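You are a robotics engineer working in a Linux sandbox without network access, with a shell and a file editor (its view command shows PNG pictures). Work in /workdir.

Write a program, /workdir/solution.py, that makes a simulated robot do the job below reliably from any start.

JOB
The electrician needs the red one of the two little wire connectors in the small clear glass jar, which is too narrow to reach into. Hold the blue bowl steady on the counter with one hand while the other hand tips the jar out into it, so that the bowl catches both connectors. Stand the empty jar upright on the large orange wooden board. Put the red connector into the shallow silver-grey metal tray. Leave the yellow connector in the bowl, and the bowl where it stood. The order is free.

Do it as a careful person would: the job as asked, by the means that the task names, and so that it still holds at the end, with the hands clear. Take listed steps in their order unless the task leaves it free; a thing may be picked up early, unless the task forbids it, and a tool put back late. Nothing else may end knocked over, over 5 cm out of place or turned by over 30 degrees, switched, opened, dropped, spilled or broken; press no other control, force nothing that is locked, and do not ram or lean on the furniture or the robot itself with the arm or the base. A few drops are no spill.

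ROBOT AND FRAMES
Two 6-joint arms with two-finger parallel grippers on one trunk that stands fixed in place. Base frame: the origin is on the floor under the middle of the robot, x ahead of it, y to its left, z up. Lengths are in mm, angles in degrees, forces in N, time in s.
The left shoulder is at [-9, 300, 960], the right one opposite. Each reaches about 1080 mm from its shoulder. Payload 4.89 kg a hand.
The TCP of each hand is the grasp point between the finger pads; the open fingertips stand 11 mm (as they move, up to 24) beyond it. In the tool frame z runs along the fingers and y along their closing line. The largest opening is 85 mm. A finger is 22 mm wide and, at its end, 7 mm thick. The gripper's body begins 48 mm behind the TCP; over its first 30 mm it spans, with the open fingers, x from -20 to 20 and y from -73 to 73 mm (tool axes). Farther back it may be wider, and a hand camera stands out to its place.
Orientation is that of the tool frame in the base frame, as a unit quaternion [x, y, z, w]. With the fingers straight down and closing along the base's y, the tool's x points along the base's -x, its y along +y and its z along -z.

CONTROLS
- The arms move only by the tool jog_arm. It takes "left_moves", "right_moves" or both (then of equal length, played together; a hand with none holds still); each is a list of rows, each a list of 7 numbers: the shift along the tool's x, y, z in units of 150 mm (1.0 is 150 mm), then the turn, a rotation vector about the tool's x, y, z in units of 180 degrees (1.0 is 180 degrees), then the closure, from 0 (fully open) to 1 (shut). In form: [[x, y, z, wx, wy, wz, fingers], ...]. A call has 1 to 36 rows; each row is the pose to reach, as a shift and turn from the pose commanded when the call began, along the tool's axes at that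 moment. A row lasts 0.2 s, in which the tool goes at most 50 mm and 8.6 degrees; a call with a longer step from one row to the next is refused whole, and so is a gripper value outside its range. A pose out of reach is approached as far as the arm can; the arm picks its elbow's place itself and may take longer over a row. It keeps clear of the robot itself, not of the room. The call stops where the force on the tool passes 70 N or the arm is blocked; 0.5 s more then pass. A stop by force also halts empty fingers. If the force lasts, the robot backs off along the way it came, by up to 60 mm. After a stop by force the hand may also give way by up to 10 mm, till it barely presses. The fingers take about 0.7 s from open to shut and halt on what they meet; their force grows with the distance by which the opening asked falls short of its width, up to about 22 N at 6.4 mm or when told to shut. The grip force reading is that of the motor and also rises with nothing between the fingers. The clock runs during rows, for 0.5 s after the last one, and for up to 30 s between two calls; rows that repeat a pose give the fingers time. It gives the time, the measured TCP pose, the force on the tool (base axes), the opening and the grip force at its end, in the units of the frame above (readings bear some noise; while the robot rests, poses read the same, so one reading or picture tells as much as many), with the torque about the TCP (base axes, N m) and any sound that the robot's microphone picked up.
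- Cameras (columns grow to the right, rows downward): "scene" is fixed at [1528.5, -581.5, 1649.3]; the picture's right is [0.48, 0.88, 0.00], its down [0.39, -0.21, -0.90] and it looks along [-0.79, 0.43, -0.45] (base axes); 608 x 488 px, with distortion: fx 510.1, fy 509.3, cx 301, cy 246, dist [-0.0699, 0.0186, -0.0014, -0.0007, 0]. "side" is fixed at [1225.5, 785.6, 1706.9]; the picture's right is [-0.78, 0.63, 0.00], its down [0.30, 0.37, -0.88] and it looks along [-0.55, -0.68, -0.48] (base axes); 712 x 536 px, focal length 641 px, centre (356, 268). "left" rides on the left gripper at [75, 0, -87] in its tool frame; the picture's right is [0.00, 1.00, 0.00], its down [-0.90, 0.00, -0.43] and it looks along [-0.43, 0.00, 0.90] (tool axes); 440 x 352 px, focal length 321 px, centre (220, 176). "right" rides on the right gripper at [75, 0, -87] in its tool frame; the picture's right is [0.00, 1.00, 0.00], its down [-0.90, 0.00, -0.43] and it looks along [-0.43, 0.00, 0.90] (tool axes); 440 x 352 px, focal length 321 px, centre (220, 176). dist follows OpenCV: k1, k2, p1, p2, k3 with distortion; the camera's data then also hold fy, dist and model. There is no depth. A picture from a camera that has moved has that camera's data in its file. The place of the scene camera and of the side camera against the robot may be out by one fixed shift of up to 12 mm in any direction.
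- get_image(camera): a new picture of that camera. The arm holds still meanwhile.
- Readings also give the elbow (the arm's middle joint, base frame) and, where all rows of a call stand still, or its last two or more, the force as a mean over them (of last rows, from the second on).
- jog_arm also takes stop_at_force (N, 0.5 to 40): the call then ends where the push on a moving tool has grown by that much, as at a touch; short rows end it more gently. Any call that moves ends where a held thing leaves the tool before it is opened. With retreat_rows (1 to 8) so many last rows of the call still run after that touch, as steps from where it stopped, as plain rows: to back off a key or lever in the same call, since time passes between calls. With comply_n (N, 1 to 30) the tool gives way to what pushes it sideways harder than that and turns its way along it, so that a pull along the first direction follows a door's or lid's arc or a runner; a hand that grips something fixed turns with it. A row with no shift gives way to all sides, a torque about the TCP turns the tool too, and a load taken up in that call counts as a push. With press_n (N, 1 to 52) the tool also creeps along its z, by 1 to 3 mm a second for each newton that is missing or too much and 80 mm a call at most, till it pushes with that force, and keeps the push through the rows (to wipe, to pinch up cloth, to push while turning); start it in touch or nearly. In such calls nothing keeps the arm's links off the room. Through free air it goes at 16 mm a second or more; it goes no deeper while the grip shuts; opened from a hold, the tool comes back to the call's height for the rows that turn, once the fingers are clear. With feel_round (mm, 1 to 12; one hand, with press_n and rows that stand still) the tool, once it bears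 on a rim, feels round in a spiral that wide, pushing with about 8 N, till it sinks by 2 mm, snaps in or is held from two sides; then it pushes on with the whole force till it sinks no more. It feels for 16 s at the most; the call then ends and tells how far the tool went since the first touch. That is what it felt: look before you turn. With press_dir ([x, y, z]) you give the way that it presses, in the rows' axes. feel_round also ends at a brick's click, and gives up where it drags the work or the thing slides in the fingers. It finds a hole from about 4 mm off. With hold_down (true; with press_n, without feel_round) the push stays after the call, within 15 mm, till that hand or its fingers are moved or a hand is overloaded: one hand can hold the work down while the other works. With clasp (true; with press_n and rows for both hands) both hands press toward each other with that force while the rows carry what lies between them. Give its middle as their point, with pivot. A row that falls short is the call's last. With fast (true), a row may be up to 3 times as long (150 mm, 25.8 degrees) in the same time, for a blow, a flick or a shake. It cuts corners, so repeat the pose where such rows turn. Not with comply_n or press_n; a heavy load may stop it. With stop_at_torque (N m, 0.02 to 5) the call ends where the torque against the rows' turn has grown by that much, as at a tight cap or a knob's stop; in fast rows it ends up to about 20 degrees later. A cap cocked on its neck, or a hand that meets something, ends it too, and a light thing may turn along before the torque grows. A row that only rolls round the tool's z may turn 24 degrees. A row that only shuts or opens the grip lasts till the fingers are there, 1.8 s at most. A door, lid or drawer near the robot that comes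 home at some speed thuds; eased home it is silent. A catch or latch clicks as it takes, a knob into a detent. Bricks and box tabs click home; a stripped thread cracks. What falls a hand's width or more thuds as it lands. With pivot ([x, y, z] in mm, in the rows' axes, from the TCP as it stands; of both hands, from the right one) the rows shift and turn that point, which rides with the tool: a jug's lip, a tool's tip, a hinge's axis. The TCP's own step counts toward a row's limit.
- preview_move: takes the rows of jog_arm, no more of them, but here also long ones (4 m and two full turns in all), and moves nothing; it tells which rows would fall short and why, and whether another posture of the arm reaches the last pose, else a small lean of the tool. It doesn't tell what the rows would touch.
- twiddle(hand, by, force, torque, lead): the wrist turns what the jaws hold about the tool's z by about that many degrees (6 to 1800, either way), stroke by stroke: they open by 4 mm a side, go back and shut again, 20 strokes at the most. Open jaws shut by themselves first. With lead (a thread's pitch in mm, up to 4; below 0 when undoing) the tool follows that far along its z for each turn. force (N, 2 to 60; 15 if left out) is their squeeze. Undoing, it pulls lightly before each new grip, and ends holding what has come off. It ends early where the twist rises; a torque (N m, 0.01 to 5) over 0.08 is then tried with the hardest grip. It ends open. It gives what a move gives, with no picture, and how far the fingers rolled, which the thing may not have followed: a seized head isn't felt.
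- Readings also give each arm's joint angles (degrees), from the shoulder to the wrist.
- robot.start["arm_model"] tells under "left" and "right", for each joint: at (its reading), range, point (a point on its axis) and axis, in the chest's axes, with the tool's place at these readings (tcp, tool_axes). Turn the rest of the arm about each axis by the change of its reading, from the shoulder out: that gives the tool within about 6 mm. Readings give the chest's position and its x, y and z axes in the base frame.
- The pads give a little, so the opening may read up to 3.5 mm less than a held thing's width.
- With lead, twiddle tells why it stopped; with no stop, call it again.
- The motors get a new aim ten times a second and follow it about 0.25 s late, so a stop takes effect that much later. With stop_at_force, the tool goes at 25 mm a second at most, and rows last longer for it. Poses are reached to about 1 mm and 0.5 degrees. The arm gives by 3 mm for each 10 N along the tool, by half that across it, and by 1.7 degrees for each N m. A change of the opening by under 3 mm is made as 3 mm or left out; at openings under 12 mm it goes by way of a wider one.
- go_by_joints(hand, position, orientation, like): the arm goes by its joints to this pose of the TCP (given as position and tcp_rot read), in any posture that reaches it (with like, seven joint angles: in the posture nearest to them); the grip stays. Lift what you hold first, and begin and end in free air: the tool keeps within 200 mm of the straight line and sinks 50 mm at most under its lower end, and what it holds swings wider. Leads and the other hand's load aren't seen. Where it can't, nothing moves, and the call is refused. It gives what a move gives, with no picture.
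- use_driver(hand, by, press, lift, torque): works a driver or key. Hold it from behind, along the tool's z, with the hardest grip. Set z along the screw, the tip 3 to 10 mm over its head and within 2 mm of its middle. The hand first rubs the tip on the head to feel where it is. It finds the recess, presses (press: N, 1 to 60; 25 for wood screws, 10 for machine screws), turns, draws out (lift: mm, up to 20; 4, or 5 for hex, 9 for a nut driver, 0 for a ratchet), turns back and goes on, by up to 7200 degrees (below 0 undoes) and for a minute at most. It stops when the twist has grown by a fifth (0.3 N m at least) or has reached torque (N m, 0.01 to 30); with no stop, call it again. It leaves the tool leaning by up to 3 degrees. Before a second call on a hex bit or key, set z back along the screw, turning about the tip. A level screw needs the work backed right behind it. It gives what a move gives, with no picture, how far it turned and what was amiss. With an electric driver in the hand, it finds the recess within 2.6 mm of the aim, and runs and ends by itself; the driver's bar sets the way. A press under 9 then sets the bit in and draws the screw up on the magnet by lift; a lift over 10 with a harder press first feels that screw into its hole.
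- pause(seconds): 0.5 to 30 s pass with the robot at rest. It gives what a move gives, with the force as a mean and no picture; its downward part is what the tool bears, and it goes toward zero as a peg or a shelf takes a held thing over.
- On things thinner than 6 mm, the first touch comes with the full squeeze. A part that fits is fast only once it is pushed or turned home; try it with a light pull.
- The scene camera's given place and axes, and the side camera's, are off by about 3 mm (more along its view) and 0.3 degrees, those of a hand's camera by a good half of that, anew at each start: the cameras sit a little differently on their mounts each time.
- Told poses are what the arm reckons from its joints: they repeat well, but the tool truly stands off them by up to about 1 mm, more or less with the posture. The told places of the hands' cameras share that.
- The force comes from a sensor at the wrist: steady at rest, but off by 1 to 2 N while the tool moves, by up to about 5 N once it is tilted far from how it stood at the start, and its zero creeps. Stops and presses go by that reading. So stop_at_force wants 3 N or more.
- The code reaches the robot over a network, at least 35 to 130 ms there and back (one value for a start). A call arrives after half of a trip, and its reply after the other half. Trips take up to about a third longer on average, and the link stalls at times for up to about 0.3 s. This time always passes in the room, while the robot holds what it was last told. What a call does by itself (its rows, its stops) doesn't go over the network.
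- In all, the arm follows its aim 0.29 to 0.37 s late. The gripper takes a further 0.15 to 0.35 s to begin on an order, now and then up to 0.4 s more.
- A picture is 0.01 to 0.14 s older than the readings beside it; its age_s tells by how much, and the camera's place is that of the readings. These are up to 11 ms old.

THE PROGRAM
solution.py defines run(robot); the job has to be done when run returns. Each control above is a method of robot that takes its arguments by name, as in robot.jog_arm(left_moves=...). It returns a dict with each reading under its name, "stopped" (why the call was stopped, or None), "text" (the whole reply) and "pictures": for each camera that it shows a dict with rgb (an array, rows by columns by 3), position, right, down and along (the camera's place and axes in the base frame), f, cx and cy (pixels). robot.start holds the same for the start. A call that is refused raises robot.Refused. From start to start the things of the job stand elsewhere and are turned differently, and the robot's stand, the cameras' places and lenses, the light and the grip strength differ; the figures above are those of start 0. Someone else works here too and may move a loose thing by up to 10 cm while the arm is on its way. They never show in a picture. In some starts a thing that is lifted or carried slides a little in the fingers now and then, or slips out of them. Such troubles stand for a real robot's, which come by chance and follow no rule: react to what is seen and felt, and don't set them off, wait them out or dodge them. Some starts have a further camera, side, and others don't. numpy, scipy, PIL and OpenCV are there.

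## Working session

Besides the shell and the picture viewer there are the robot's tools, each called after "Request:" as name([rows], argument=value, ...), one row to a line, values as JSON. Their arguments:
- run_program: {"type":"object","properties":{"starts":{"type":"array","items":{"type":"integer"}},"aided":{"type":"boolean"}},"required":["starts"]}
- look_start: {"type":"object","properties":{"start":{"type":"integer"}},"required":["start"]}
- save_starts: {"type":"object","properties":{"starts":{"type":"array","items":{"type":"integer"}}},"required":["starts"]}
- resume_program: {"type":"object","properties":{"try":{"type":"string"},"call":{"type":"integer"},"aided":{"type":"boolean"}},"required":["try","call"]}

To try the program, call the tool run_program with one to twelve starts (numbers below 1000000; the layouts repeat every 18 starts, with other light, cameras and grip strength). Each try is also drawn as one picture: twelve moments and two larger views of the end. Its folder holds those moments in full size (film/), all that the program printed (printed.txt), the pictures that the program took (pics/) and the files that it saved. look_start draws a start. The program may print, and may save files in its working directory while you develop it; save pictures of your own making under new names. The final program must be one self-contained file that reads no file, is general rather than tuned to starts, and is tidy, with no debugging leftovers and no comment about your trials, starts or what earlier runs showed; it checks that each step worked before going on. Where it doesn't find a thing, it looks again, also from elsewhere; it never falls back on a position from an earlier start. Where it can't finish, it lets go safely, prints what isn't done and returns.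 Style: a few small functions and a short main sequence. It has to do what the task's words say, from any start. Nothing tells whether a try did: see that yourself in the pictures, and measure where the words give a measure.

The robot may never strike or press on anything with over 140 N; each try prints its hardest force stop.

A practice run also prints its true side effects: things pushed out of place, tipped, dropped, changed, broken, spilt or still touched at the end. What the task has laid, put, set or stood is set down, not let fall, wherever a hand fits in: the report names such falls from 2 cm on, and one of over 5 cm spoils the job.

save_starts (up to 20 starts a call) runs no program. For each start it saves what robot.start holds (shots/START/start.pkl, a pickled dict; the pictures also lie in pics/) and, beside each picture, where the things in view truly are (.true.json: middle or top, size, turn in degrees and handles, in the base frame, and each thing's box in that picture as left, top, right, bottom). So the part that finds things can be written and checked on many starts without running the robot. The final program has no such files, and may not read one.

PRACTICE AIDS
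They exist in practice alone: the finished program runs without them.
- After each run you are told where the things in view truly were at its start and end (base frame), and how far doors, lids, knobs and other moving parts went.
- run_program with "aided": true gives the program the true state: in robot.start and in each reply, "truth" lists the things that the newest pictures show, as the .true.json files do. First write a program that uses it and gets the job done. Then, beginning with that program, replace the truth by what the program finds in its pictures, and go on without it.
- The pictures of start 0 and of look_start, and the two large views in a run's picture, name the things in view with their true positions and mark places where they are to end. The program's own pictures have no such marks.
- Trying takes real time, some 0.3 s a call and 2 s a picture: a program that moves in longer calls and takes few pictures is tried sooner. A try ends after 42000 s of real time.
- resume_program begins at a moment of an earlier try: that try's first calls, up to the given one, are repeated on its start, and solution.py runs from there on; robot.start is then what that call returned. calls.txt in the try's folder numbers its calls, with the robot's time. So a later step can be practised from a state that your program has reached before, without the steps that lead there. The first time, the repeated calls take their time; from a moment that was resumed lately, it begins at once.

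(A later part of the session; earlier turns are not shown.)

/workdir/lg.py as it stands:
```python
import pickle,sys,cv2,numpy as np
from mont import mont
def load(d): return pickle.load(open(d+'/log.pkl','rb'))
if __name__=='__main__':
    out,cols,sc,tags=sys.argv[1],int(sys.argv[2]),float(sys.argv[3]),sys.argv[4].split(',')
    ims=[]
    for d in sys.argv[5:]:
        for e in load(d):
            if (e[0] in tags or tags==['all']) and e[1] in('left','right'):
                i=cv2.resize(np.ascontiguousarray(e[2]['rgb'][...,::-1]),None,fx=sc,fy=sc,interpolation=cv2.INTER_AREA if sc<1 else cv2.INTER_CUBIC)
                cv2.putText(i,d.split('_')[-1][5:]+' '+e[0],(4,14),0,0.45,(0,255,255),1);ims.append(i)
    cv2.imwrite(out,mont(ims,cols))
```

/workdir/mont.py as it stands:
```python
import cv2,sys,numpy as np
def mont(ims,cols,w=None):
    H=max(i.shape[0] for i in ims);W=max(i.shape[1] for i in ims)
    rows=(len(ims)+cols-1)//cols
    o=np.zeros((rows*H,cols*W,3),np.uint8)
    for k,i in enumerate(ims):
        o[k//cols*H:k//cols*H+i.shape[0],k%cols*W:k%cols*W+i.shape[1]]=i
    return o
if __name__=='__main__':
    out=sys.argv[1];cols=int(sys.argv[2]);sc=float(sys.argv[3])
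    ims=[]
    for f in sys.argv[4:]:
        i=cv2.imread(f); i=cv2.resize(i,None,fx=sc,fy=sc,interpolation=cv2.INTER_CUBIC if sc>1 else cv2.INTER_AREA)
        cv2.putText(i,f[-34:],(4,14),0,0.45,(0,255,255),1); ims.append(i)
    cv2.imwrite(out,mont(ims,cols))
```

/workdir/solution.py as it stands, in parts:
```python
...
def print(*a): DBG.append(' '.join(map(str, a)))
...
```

View /workdir/v/a.png

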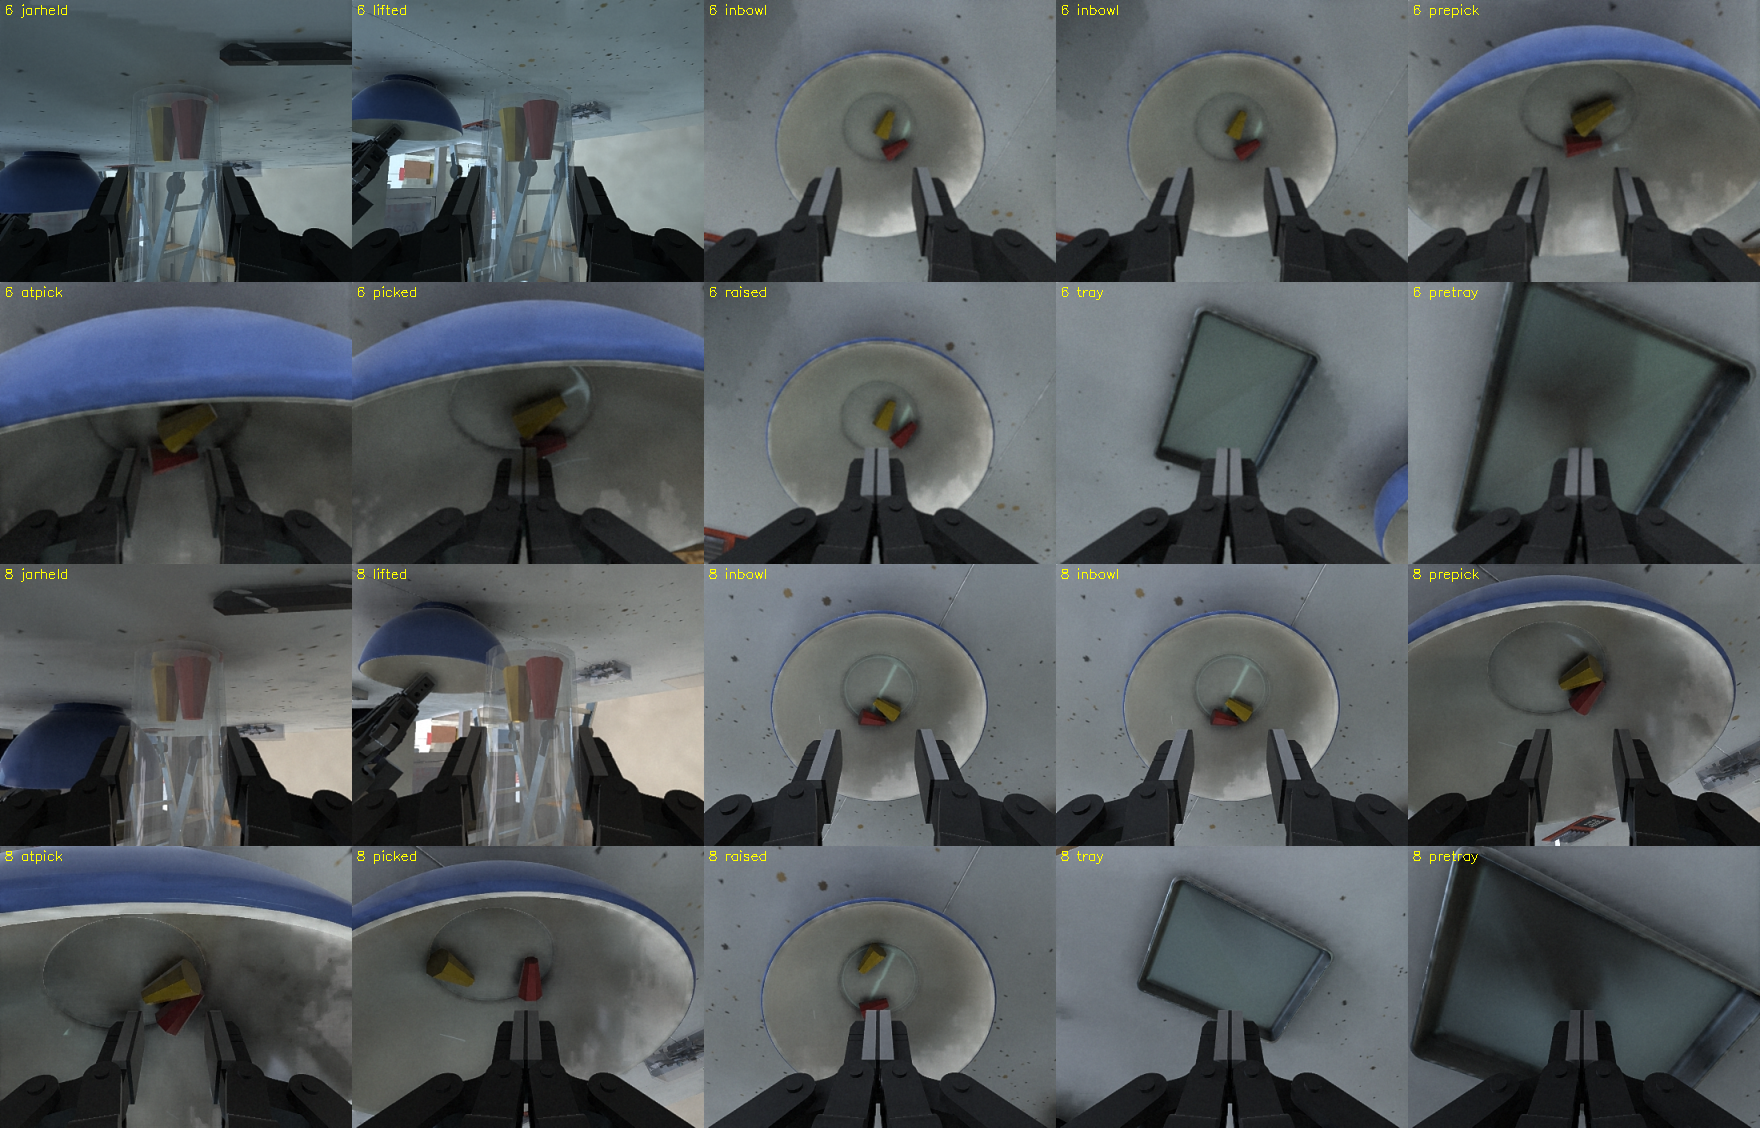

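```bash
cd /workdir; cat > cal.py <<'E'
import pickle,glob,cv2,numpy as np
from scipy.spatial.transform import Rotation as Rot
from lg import load
from mont import mont
def project(pic,P):
    d=np.asarray(P)-pic['position']
    return np.stack([d@pic['right'],d@pic['down']],-1)/(d@pic['along'])[...,None]*pic['f']+[pic['cx']-.5,pic['cy']-.5]
def tip(w): return np.sqrt(57.5**2-(w/2-5.7)**2)-33
ims=[]
for d in sorted(glob.glob('runs/00[56]_*')):
    e=[e for e in load(d) if e[0]=='bowl'][0];pic=e[2];r=e[4]
    p=np.array(r['right_position']);R=Rot.from_quat(r['right_tcp_rot']).as_matrix();w=r['right_opening']
    print(d[-7:],((pic['position']-p)@R).round(1),(pic['along']@R).round(4),(pic['right']@R).round(4),w)
    im=cv2.resize(np.ascontiguousarray(pic['rgb'][195:275,140:300,::-1]),None,fx=3.5,fy=3.5,interpolation=cv2.INTER_CUBIC)
    for s in(1,-1):
        for x,y,z in((11,0,0),(11,7,0),(-11,0,0),(11,0,-37.5),(11,7,-37.5)):
            q=(project(pic,p+R@[x,s*(w/2+y),tip(w)+z])-[140,195]+.5)*3.5
            cv2.circle(im,tuple(q.astype(int)),2,(0,0,255),-1)
    ims.append(im)
cv2.imwrite('v/a.png',mont(ims[:12],3))
E
python3 cal.py
```

```text
_start0 [ 75.1   1.1 -86.7] [-4.297e-01 -6.000e-04  9.029e-01] [4.000e-04 9.999e-01 9.000e-04] 40.0
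start13 [ 75.2   1.  -87.1] [-0.4304 -0.0011  0.9026] [-4.e-04  1.e+00  9.e-04] 40.2
start16 [ 75.3   0.6 -86.9] [-0.4306 -0.0012  0.9025] [-2.0000e-04  1.0001e+00  1.3000e-03] 40.4
_start1 [ 75.    0.7 -86.7] [-4.316e-01  5.000e-04  9.021e-01] [1.5e-03 1.0e+00 2.0e-04] 40.4
start11 [ 74.8   0.7 -86.8] [-0.4281 -0.001   0.9037] [-9.0000e-04  1.0001e+00  7.0000e-04] 40.3
start12 [ 74.9   0.4 -86.9] [-0.431   0.0017  0.9024] [ 0.001   1.     -0.0014] 40.0
start14 [ 74.7   0.4 -86.4] [-4.310e-01  2.000e-04  9.023e-01] [-1.2e-03  1.0e+00 -8.0e-04] 40.3
start15 [ 75.    0.6 -86.7] [-4.315e-01 -2.000e-04  9.022e-01] [1.2e-03 1.0e+00 7.0e-04] 40.4
_start2 [ 75.1   0.3 -86.8] [-4.326e-01  8.000e-04  9.017e-01] [ 6.000e-04  9.999e-01 -4.000e-04] 40.1
_start3 [ 74.9   0.7 -86.4] [-4.300e-01 -6.000e-04  9.027e-01] [5.e-04 1.e+00 9.e-04] 39.6
_start4 [ 74.9   0.4 -86.7] [-0.429  -0.      0.9033] [4.e-04 1.e+00 2.e-04] 39.6
_start5 [ 75.3   0.8 -86.6] [-4.300e-01 -9.000e-04  9.029e-01] [-3.e-04  1.e+00  9.e-04] 39.9
_start6 [ 74.7   0.6 -86.7] [-0.4304 -0.0015  0.9026] [-1.7e-03  1.0e+00  7.0e-04] 40.5
_start8 [ 74.6   0.5 -86.6] [-0.4298 -0.0012  0.903 ] [7.0e-04 1.0e+00 1.8e-03] 40.0
_start9 [ 74.8   0.6 -86.6] [-4.292e-01  1.000e-04  9.032e-01] [-2.e-04  1.e+00 -2.e-04] 40.3
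```

View /workdir/v/a.png

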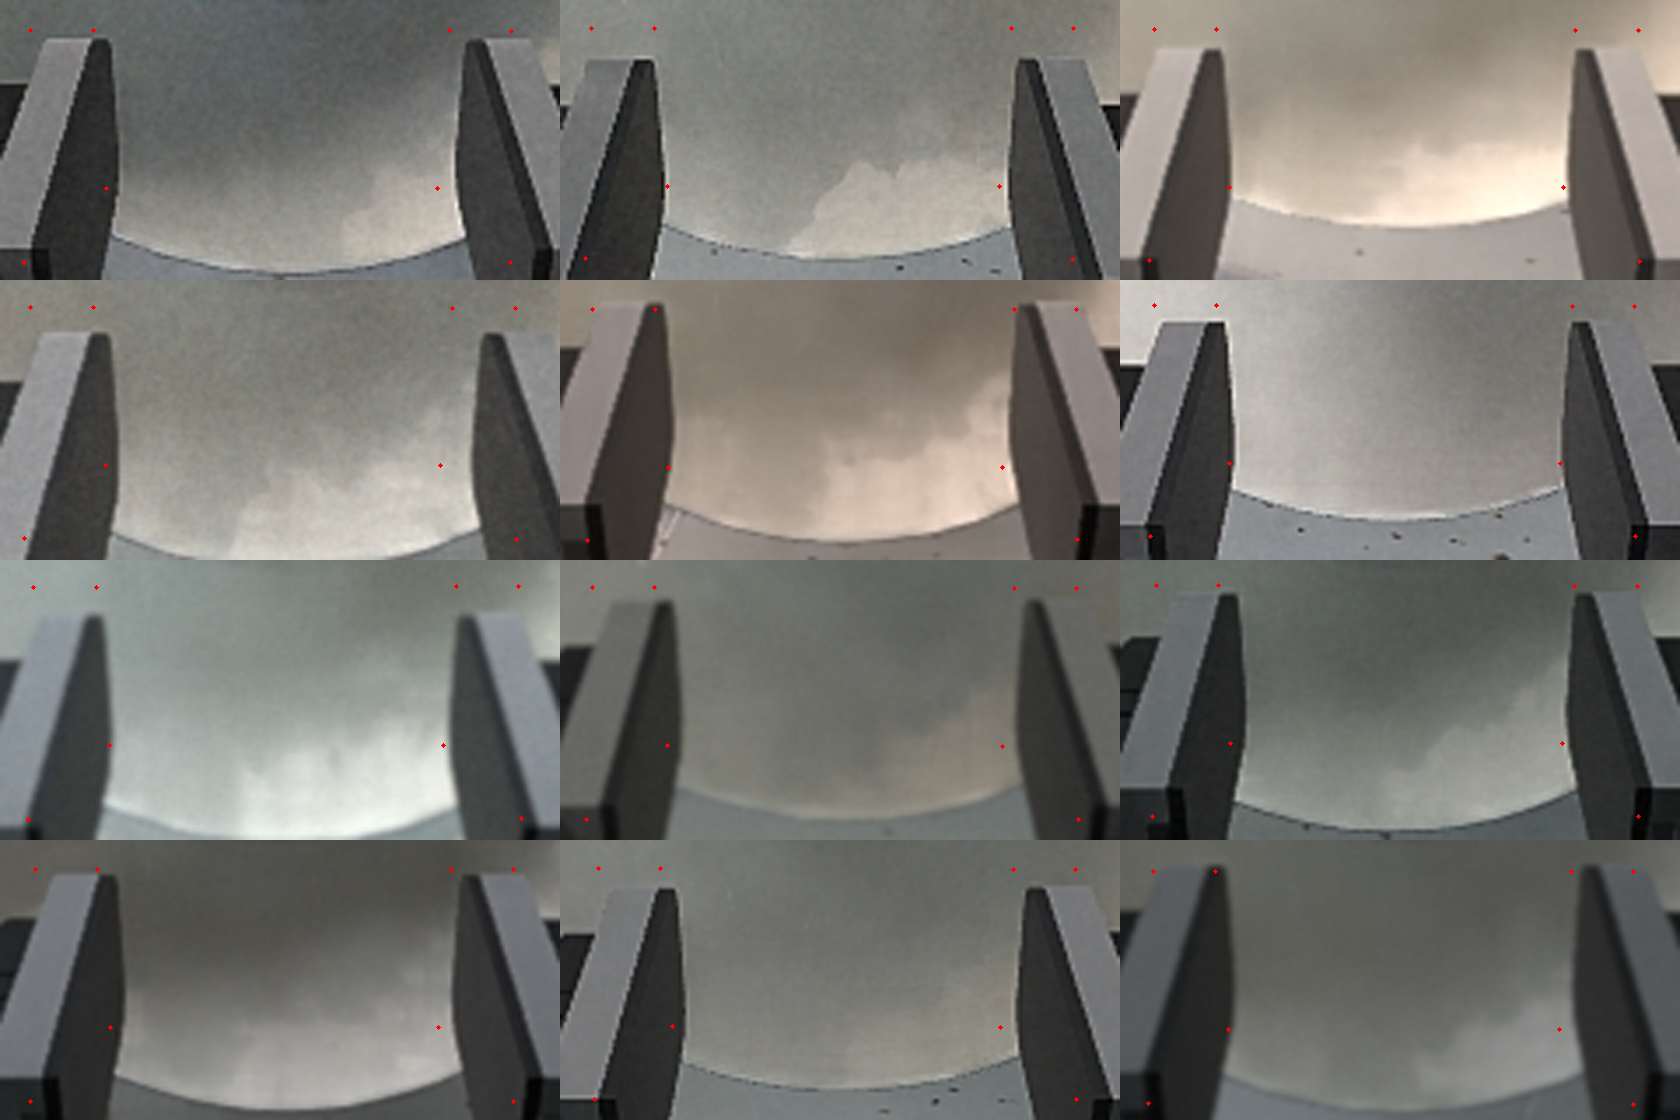

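```bash
cd /workdir && ls && cat solution.py
```

```text
base.py
cal.py
geo.py
geo2.py
geo3.py
geo4.py
geo5.py
kin.py
lg.py
lst.py
mont.py
pics
prof.py
runs
shots
solution.py
start0
v
z.py
import pickle, time
import cv2
import numpy as np
from scipy.spatial.transform import Rotation as Rot, Slerp

import builtins
DBG = []
def print(*a): DBG.append(' '.join(map(str, a)))
X, Y, Z = np.eye(3)
DOWN = np.diag([-1.0, 1.0, -1.0])
BASE = {'left': np.array([60, 420.]), 'right': np.array([60, -420.])}
def rot(ax, deg): return Rot.from_rotvec(np.radians(deg) * np.asarray(ax, float)).as_matrix()
def aim(yaw, lean=0, side=0, roll=0): return rot(Z, yaw) @ rot(X, side) @ rot(Y, -lean) @ DOWN @ rot(Z, roll)
def az(v): return np.degrees(np.arctan2(v[1], v[0]))
def u(a): return np.array([np.cos(np.radians(a)), np.sin(np.radians(a)), 0])

class Rig:
    def __init__(s, robot):
        s.robot, s.r = robot, robot.start
        s.grip = {h: (0.0 if robot.start[h + '_grasp_force'] < 3 else 1.0) for h in BASE}
        s.log = []
    def pose(s, h):
        return np.array(s.r[h + '_position']), Rot.from_quat(s.r[h + '_tcp_rot']).as_matrix()
    def move(s, h, *way, step=40, turn=7, opening=None, **kw):
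        if opening is not None: s.grip[h] = float(np.clip(1 - opening / 85, 0, 1))
        p0, R0 = s.pose(h)
        poses = []
        for p, R in way:
            w = Rot.from_matrix(R0.T @ R).as_rotvec()
            n = int(max(np.linalg.norm(p - p0) / step, np.degrees(np.linalg.norm(w)) / turn)) + 1
            poses += [(p0 + (p - p0) * k / n, R0 @ Rot.from_rotvec(w * k / n).as_matrix()) for k in range(1, n + 1)]
            p0, R0 = p, R
        poses = poses or [(p0, R0)]
        for i in range(0, len(poses), 35):
            p0, R0 = s.pose(h)
            rows = [[*(R0.T @ (p - p0) / 150), *(Rot.from_matrix(R0.T @ R).as_rotvec() / np.pi), s.grip[h]] for p, R in poses[i:i + 35]]
            s.r = s.robot.jog_arm(**{h + '_moves': rows + (rows[-1:] if way else [])}, **kw)
            p, R = s.pose(h)
            print('move', h, 't', s.r['time'], 'err', (p - poses[min(i + 34, len(poses) - 1)][0]).round(1), 'op', s.r[h + '_opening'], s.r[h + '_grasp_force'], 'F', s.r[h + '_contact_force'], s.r[h + '_wrist_torque'], s.r['stopped'], [l for l in s.r['text'].split('\n') if not l.startswith(('left', 'right', 'chest', 'time'))])
            if s.r['stopped']: return False
        return True
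    def look(s, c, tag=''):
        r = s.robot.get_image(camera=c)
        s.truth = r.get('truth')
        s.log.append((tag, c, r['pictures'][c], s.truth, {k: v for k, v in s.r.items() if k.startswith(('left', 'right'))}))
        return r['pictures'][c]
    def tell(s, *names):
        for t in s.truth or []:
            if any(n in t['name'] for n in names): print('    ', t['name'], t['centre'], t['size'], t['yaw'], t['tilt'], t['foot_top_z'])

import itertools
ZC = 1060.0
BOWL = np.array([[33, 8], [36.7, 10], [42.4, 15], [48.3, 22], [54, 29], [62, 41], [68, 56], [71, 68], [80, 68], [81, 0]])
POUR = np.array([[0,55,-70,55,185],[50,60,-45,35,160],[90,63,-18,15,130],[113,65,-5,8,115],[130,68,-3,8,108],[142,71,-3,8,105]], float)

def slack(h, p, R):
    w = p - 242 * R[:, 2] - np.r_[BASE[h], 960]
    side = 1 if h == 'left' else -1
    n = u(az(w) + side * np.degrees(np.arcsin(134 / np.hypot(w[0], w[1]))) + 90)
    link = np.cross(R[:, 2], n); link /= np.linalg.norm(link)
    e = w - 100 * link
    return 817 - np.linalg.norm(e - (e @ n) * n)

def tip(w): return np.sqrt(57.5 ** 2 - (w / 2 - 5.7) ** 2) - 33

def balls(c, a):
    return c + np.outer([-9, -3, 3, 9], a), np.array([8.2, 7.2, 6.2, 5.2])

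def plan(red, yellow, ground):
    c, a = red
    head = az(c[:2] - BASE['right'])
    best = None
    leans = [(0, 0)] + [(l, d) for l in (9, 17, 25) for d in range(0, 360, 45)]
    for (lean, d), turn in itertools.product(leans, (90, 75, 105, 60, 120, 0, 10, -10)):
        yaw = head + (az(a) + turn - 90 - head + 90) % 180 - 90
        R = rot(u(head + d - 90), lean) @ aim(yaw)
        if slack('right', c - 70 * R[:, 2], R) < 6: continue
        e1 = np.cross(a, [.01, 0, 1]); e1 /= np.linalg.norm(e1); e2 = np.cross(a, e1)
        ring = np.array([np.cos(t) * e1 + np.sin(t) * e2 for t in np.arange(12) * np.pi / 6])
        pts = np.r_[-12 * a + 8 * ring, 12 * a + 4.2 * ring] @ R
        lo, hi = pts[:, 1].min(), pts[:, 1].max()
        x0 = (-3 * a @ R)[0]
        for dx, g1, g2 in itertools.product((0, -4, 4, -8, 8), (2, 3.5, 6), (2, 3.5, 6)):
            w = hi - lo + g1 + g2; mid = np.array([x0 + dx, (hi + g2 + lo - g1) / 2, 0])
            out = np.array([(sx * x, sy * y, z) for sx in (1, -1) for sy in (1, -1) for x, y, z in ((11, w / 2, 0), (11, w / 2 + 7.5, 0), (11, w / 2 + 16, -33), (15, w / 2 + 35, -48), (22, 70, -82))] + [(x, y, -92) for x in (55, 78, 102) for y in (-24, 24)])
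            P = c + (out + mid) @ R.T
            depth = ((P[:, 2] - ground(P)) / -R[2, 2]).min()
            clear = 9
            if yellow is not None:
                q, r = balls(*yellow); q = (q - c) @ R - mid
                dd = np.abs(q[:, :2]) - [11, w / 2 + 7.5]
                clear = (np.linalg.norm(np.maximum(dd, 0), axis=1) + np.minimum(dd.max(1), 0) - r).min()
            score = 2 * min(g1, g2, clear, 3.5) + .4 * (g1 + g2 + min(clear, 8)) + 3 * min(depth, 3) + min(depth, 5) - abs(dx) ** 2 * .08 - lean * .06 - {90: 0, 75: .5, 105: .5, 60: 2, 120: 2, 0: 1.5}.get(turn, 2.5)
            if best is None or score > best[0]:
                best = (score, c + R @ (mid + [0, 0, depth - tip(w)]), R, w, dict(lean=lean, d=d, turn=turn, dx=dx, g=(g1, g2), depth=round(depth, 1), clear=round(clear, 1)))
    print('PLAN', round(best[0], 1), best[3], best[4])
    return best[1:4]

from scipy.optimize import minimize
def project(pic, P):
    d = np.asarray(P) - pic['position']
    return np.stack([d @ pic['right'], d @ pic['down']], -1) / (d @ pic['along'])[..., None] * pic['f'] + [pic['cx'] - .5, pic['cy'] - .5]
def on_level(pic, px, z):
    d = pic['along'] + ((px[0] - pic['cx'] + .5) * pic['right'] + (px[1] - pic['cy'] + .5) * pic['down']) / pic['f']
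    return pic['position'] + d * (z - pic['position'][2]) / d[2]
def cone(c, a):
    e1 = np.cross(a, [.01, 0, 1]); e1 /= np.linalg.norm(e1); e2 = np.cross(a, e1)
    ring = np.array([np.cos(t) * e1 + np.sin(t) * e2 for t in np.arange(12) * np.pi / 6])
    return c + np.r_[-12 * a + 8 * ring, 12 * a + 4.2 * ring]
def conn(pic, colour, near, ground):
    im = cv2.GaussianBlur(pic['rgb'].astype(np.float32), (0, 0), .8) + 4
    L = np.log(im / np.median(im.reshape(-1, 3), axis=0))
    a, b = L[..., 0] - L[..., 1], L[..., 1] - L[..., 2]
    m = ((a > .4) & (a > b) if colour == 'red' else (b > .45) & (b > a)).astype(np.uint8)
    n, lab, st, cen = cv2.connectedComponentsWithStats(m)
    ks = [k for k in range(1, n) if st[k, 4] > 80 and np.linalg.norm(on_level(pic, cen[k], ZC + 14)[:2] - near[:2]) < 60]
    if not ks: return None
    k = max(ks, key=lambda k: st[k, 4]); m = lab == k
    c0 = on_level(pic, cen[k], ZC + 14)
    def place(v):
        c = np.array([v[0], v[1], 0]); c[2] = ground(c[None])[0] + 6.2
        return c, u(v[2] * 5) * .988 - .156 * Z
    def cost(v):
        o = np.zeros(m.shape, np.uint8)
        cv2.fillConvexPoly(o, cv2.convexHull((project(pic, cone(*place(v))) * 16).astype(np.int32)), 1, shift=4)
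        return 1 - (o & m).sum() / (o | m).sum()
    starts = sorted(([c0[0], c0[1], y] for y in range(0, 72, 4)), key=cost)[:3]
    r = min((minimize(cost, s, method='Nelder-Mead', options=dict(initial_simplex=s + np.r_[np.zeros((1, 3)), 1.5 * np.eye(3)], xatol=.1, fatol=.002)) for s in starts), key=lambda r: r.fun)
    print('   CONN', colour, np.round(place(r.x)[0], 1), round(r.x[2] * 5), round(r.fun, 2))
    return place(r.x)

def run(robot):
    g = Rig(robot)
    try: job(g)
    finally:
        pickle.dump(g.log, open('log.pkl', 'wb')); open('dbg.txt', 'w').write('\n'.join(DBG)); DBG.clear()

def job(g):
    K = {}
    def see(c, tag):
        g.look(c, tag)
        for t in g.truth:
            n = t['name']
            if n in ('small jar', 'cereal bowl', 'drip tray', 'veneered shelf board'):
                p = np.array([*t['centre'][:2], ZC])
                if n in K and np.linalg.norm(K[n] - p) > 12 and not (n == 'small jar' and g.grip['left'] > .9): print('MOVED', n, K[n], p, tag)
                K[n] = p
    def view(h, P, high, back):
        head = az(P[:2] - BASE[h])
        for lean in range(0, 60, 5):
            R = aim(head, lean); p = P + high * Z - (back + high * np.tan(np.radians(lean))) * u(head)
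            if slack(h, p, R) > 25: return p, R
    see('scene', 'start')
    g.move('right', (np.array([560, -560, 1400.]), aim(0))); see('right', 'survey')
    g.move('left', (np.array([620, 430, 1400.]), aim(0))); see('left', 'survey')
    g.move('right', (np.array([580, -170, 1400.]), aim(0))); see('right', 'survey')
    g.move('left', (np.array([540, 150, 1400.]), aim(0))); see('left', 'survey')
    g.move('left', (np.array([500, 300, 1400.]), aim(0)))
    for _ in range(4):
        B = K['cereal bowl']
        g.move('right', view('right', B, 170, 25), opening=40); see('right', 'bowl')
        if np.linalg.norm(B - K['cereal bowl']) > 12: continue
        head = az(B[:2] - BASE['left']); phi = head - 45
        R = aim(phi + 90, 37, 10); p = B + 71 * u(phi) - 5 * u(phi + 90) + 69 * Z; up = rot(u(phi + 90), 10) @ Z
        g.move('right', (p + 55 * up, R)); see('right', 'prehold')
        if np.linalg.norm(B - K['cereal bowl']) < 5: break
    g.move('right', (p, R), step=15); g.move('right', opening=0); see('right', 'hold'); g.tell('bowl')
    hold = p, R, up
    h = 50
    for _ in range(4):
        J = K['small jar']
        hj = az(J[:2] - BASE['left']) - 15
        R = aim(hj, 25); g.move('left', (J + 150 * Z - 100 * u(hj), R)); see('left', 'jarhigh')
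        if np.linalg.norm(J - K['small jar']) > 12: continue
        R = aim(hj, 55); p = J + h * Z
        g.move('left', (p - 65 * R[:, 2], R)); see('left', 'jarpre')
        if np.linalg.norm(J - K['small jar']) < 5: break
    g.move('left', (p, R), step=20); see('left', 'jarat')
    g.move('left', opening=0); see('left', 'jarheld')
    axis = R.T @ Z
    def rel(tag):
        see('left', tag); p, R = g.pose('left')
        for t in g.truth:
            if t['name'] == 'small jar': print('   JAR', tag, (R.T @ (t['centre'] - p)).round(1), t['tilt'], round(np.degrees(np.arccos(np.clip((R @ axis)[2], -1, 1)))))
    g.move('left', (p + 100 * Z, R), step=20); rel('lifted')
    H = rot(Z, head)
    way = []
    for k in POUR:
        R = H @ aim(0, k[1], 0, k[0]); way.append((B + H @ k[2:] - (85 - h) * R @ axis, R))
    g.move('left', way[0]); rel('prepour')
    g.move('left', *way[1:3]); rel('half')
    g.move('left', *way[3:], turn=3); rel('poured'); g.tell('wire', 'bowl')
    g.move('left', *way[-2::-1]); rel('upright')
    W = K['veneered shelf board']
    R = aim(az(W[:2] - BASE['left']), 55); p = W + (32 + h) * Z
    g.move('left', (p + 65 * Z, R)); rel('overboard')
    g.move('left', (p + 18 * Z, R)); rel('nearboard')
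    g.move('left', (p - 15 * Z, R), step=2.5, stop_at_force=4); rel('onboard')
    g.move('left', opening=85)
    p, R = g.pose('left')
    g.move('left', (p - 70 * R[:, 2], R)); see('left', 'stood')
    g.move('left', (p - 100 * R[:, 2] + 80 * Z, aim(az(W[:2] - BASE['left']), 25))); see('left', 'stood2')
    g.move('left', (np.array([520, 450, 1380.]), aim(0)))
    p, R, up = hold
    g.move('right', opening=36); g.move('right', (p + 60 * up, R))
    def wires(tag):
        pic = g.look('right', tag); g.tell('wire')
        if tag in ('inbowl', 'prepick'): return [conn(pic, c, K['cereal bowl'], ground) for c in ('red', 'yellow')]
    ground = lambda P: ZC + np.interp(np.linalg.norm(P[:, :2] - K['cereal bowl'][:2], axis=1), *BOWL.T)
    g.move('right', view('right', B, 140, 15)); see('right', 'inbowl')
    red, yellow = wires('inbowl')
    p, R, w = plan(red, yellow, ground)
    g.move('right', (p - 70 * R[:, 2] + 30 * Z, R), opening=w); g.move('right', (p - 40 * R[:, 2], R)); wires('prepick')
    g.move('right', (p - 8 * R[:, 2], R), step=15)
    g.move('right', (p + 4 * R[:, 2], R), step=1.2, stop_at_force=3); print('TOUCH', (g.pose('right')[0] - p) @ R)
    p = g.pose('right')[0] - 1.2 * R[:, 2]
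    g.move('right', (p, R)); wires('atpick'); g.move('right', opening=0)
    g.move('right', (p - 40 * R[:, 2], R), step=15); wires('picked')
    q = view('right', B, 125, 15); g.move('right', q); wires('raised')
    for _ in range(2):
        T = K['drip tray']; g.move('right', view('right', T, 150, 15)); see('right', 'tray')
        if np.linalg.norm(T - K['drip tray']) < 12: break
    p, R = view('right', T, 42, 0); g.move('right', (p, R)); wires('pretray')
    g.move('right', (p - 24 * Z, R), step=2, stop_at_force=3); print('TRAY', g.pose('right')[0] - T); wires('attray')
    g.move('right', opening=36); g.move('right', view('right', T, 150, 15)); see('right', 'end'); g.tell('wire')
```

```bash
cd /workdir && cat base.py lg.py mont.py cal.py; ls runs runs/006_start1; ls shots/0 shots/0/pics
```

```text
import pickle, time
import cv2
import numpy as np
from scipy.spatial.transform import Rotation as Rot, Slerp

X, Y, Z = np.eye(3)
DOWN = np.diag([-1.0, 1.0, -1.0])
BASE = {'left': np.array([60, 420.]), 'right': np.array([60, -420.])}
def rot(ax, deg): return Rot.from_rotvec(np.radians(deg) * np.asarray(ax, float)).as_matrix()
def aim(yaw, lean=0, side=0, roll=0): return rot(Z, yaw) @ rot(X, side) @ rot(Y, -lean) @ DOWN @ rot(Z, roll)
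def az(v): return np.degrees(np.arctan2(v[1], v[0]))
def u(a): return np.array([np.cos(np.radians(a)), np.sin(np.radians(a)), 0])

class Rig:
    def __init__(s, robot):
        s.robot, s.r = robot, robot.start
        s.grip = {h: (0.0 if robot.start[h + '_grasp_force'] < 3 else 1.0) for h in BASE}
        s.log = []
    def pose(s, h):
        return np.array(s.r[h + '_position']), Rot.from_quat(s.r[h + '_tcp_rot']).as_matrix()
    def move(s, h, *way, step=40, turn=7, opening=None, **kw):
        if opening is not None: s.grip[h] = float(np.clip(1 - opening / 85, 0, 1))
        p0, R0 = s.pose(h)
        poses = []
        for p, R in way:
            w = Rot.from_matrix(R0.T @ R).as_rotvec()
            n = int(max(np.linalg.norm(p - p0) / step, np.degrees(np.linalg.norm(w)) / turn)) + 1
            poses += [(p0 + (p - p0) * k / n, R0 @ Rot.from_rotvec(w * k / n).as_matrix()) for k in range(1, n + 1)]
            p0, R0 = p, R
        poses = poses or [(p0, R0)]
        for i in range(0, len(poses), 35):
            p0, R0 = s.pose(h)
            rows = [[*(R0.T @ (p - p0) / 150), *(Rot.from_matrix(R0.T @ R).as_rotvec() / np.pi), s.grip[h]] for p, R in poses[i:i + 35]]
            s.r = s.robot.jog_arm(**{h + '_moves': rows + (rows[-1:] if way else [])}, **kw)
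            p, R = s.pose(h)
            print('move', h, 't', s.r['time'], 'err', (p - poses[min(i + 34, len(poses) - 1)][0]).round(1), 'op', s.r[h + '_opening'], s.r[h + '_grasp_force'], 'F', s.r[h + '_contact_force'], s.r[h + '_wrist_torque'], s.r['stopped'], [l for l in s.r['text'].split('\n') if not l.startswith(('left', 'right', 'chest', 'time'))])
            if s.r['stopped']: return False
        return True
    def look(s, c, tag=''):
        r = s.robot.get_image(camera=c)
        s.truth = r.get('truth')
        s.log.append((tag, c, r['pictures'][c], s.truth, {k: v for k, v in s.r.items() if k.startswith(('left', 'right'))}))
        return r['pictures'][c]
    def tell(s, *names):
        for t in s.truth or []:
            if any(n in t['name'] for n in names): print('    ', t['name'], t['centre'], t['size'], t['yaw'], t['tilt'], t['foot_top_z'])
import pickle,sys,cv2,numpy as np
from mont import mont
def load(d): return pickle.load(open(d+'/log.pkl','rb'))
if __name__=='__main__':
    out,cols,sc,tags=sys.argv[1],int(sys.argv[2]),float(sys.argv[3]),sys.argv[4].split(',')
    ims=[]
    for d in sys.argv[5:]:
        for e in load(d):
            if (e[0] in tags or tags==['all']) and e[1] in('left','right'):
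                i=cv2.resize(np.ascontiguousarray(e[2]['rgb'][...,::-1]),None,fx=sc,fy=sc,interpolation=cv2.INTER_AREA if sc<1 else cv2.INTER_CUBIC)
                cv2.putText(i,d.split('_')[-1][5:]+' '+e[0],(4,14),0,0.45,(0,255,255),1);ims.append(i)
    cv2.imwrite(out,mont(ims,cols))
import cv2,sys,numpy as np
def mont(ims,cols,w=None):
    H=max(i.shape[0] for i in ims);W=max(i.shape[1] for i in ims)
    rows=(len(ims)+cols-1)//cols
    o=np.zeros((rows*H,cols*W,3),np.uint8)
    for k,i in enumerate(ims):
        o[k//cols*H:k//cols*H+i.shape[0],k%cols*W:k%cols*W+i.shape[1]]=i
    return o
if __name__=='__main__':
    out=sys.argv[1];cols=int(sys.argv[2]);sc=float(sys.argv[3])
    ims=[]
    for f in sys.argv[4:]:
        i=cv2.imread(f); i=cv2.resize(i,None,fx=sc,fy=sc,interpolation=cv2.INTER_CUBIC if sc>1 else cv2.INTER_AREA)
        cv2.putText(i,f[-34:],(4,14),0,0.45,(0,255,255),1); ims.append(i)
    cv2.imwrite(out,mont(ims,cols))
import pickle,glob,cv2,numpy as np
from scipy.spatial.transform import Rotation as Rot
from lg import load
from mont import mont
def project(pic,P):
    d=np.asarray(P)-pic['position']
    return np.stack([d@pic['right'],d@pic['down']],-1)/(d@pic['along'])[...,None]*pic['f']+[pic['cx']-.5,pic['cy']-.5]
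def tip(w): return np.sqrt(57.5**2-(w/2-5.7)**2)-33
ims=[]
for d in sorted(glob.glob('runs/00[56]_*')):
    e=[e for e in load(d) if e[0]=='bowl'][0];pic=e[2];r=e[4]
    p=np.array(r['right_position']);R=Rot.from_quat(r['right_tcp_rot']).as_matrix();w=r['right_opening']
    print(d[-7:],((pic['position']-p)@R).round(1),(pic['along']@R).round(4),(pic['right']@R).round(4),w)
    im=cv2.resize(np.ascontiguousarray(pic['rgb'][195:275,140:300,::-1]),None,fx=3.5,fy=3.5,interpolation=cv2.INTER_CUBIC)
    for s in(1,-1):
        for x,y,z in((11,0,0),(11,7,0),(-11,0,0),(11,0,-37.5),(11,7,-37.5)):
            q=(project(pic,p+R@[x,s*(w/2+y),tip(w)+z])-[140,195]+.5)*3.5
            cv2.circle(im,tuple(q.astype(int)),2,(0,0,255),-1)
    ims.append(im)
cv2.imwrite('v/a.png',mont(ims[:12],3))
runs:
002_start0
003_start7
004_start10
005_start0
005_start13
005_start16
006_start1
006_start11
006_start12
006_start14
006_start15
006_start2
006_start3
006_start4
006_start5
006_start6
006_start8
006_start9

runs/006_start1:
calls.txt
dbg.txt
film
film.png
log.pkl
pics
printed.txt
solution.py
shots/0:
pics
start.pkl

shots/0/pics:
000_left.json
000_left.png
000_left.true.json
000_right.json
000_right.png
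000_right.true.json
000_scene.json
000_scene.png
000_scene.true.json
000_side.json
000_side.png
000_side.true.json
```

```bash
cd /workdir && python lg.py v/a.png 4 0.8 survey runs/006_start1 runs/006_start2 runs/006_start3 runs/006_start4 && python lg.py v/b.png 4 0.8 survey runs/006_start5 runs/006_start6 runs/006_start8 runs/006_start9 && python mont.py v/c.png 4 0.62 shots/{0,1,2,3,4,5,6,7,8,9,10,11}/pics/000_scene.png
```

```text
(no output)
```

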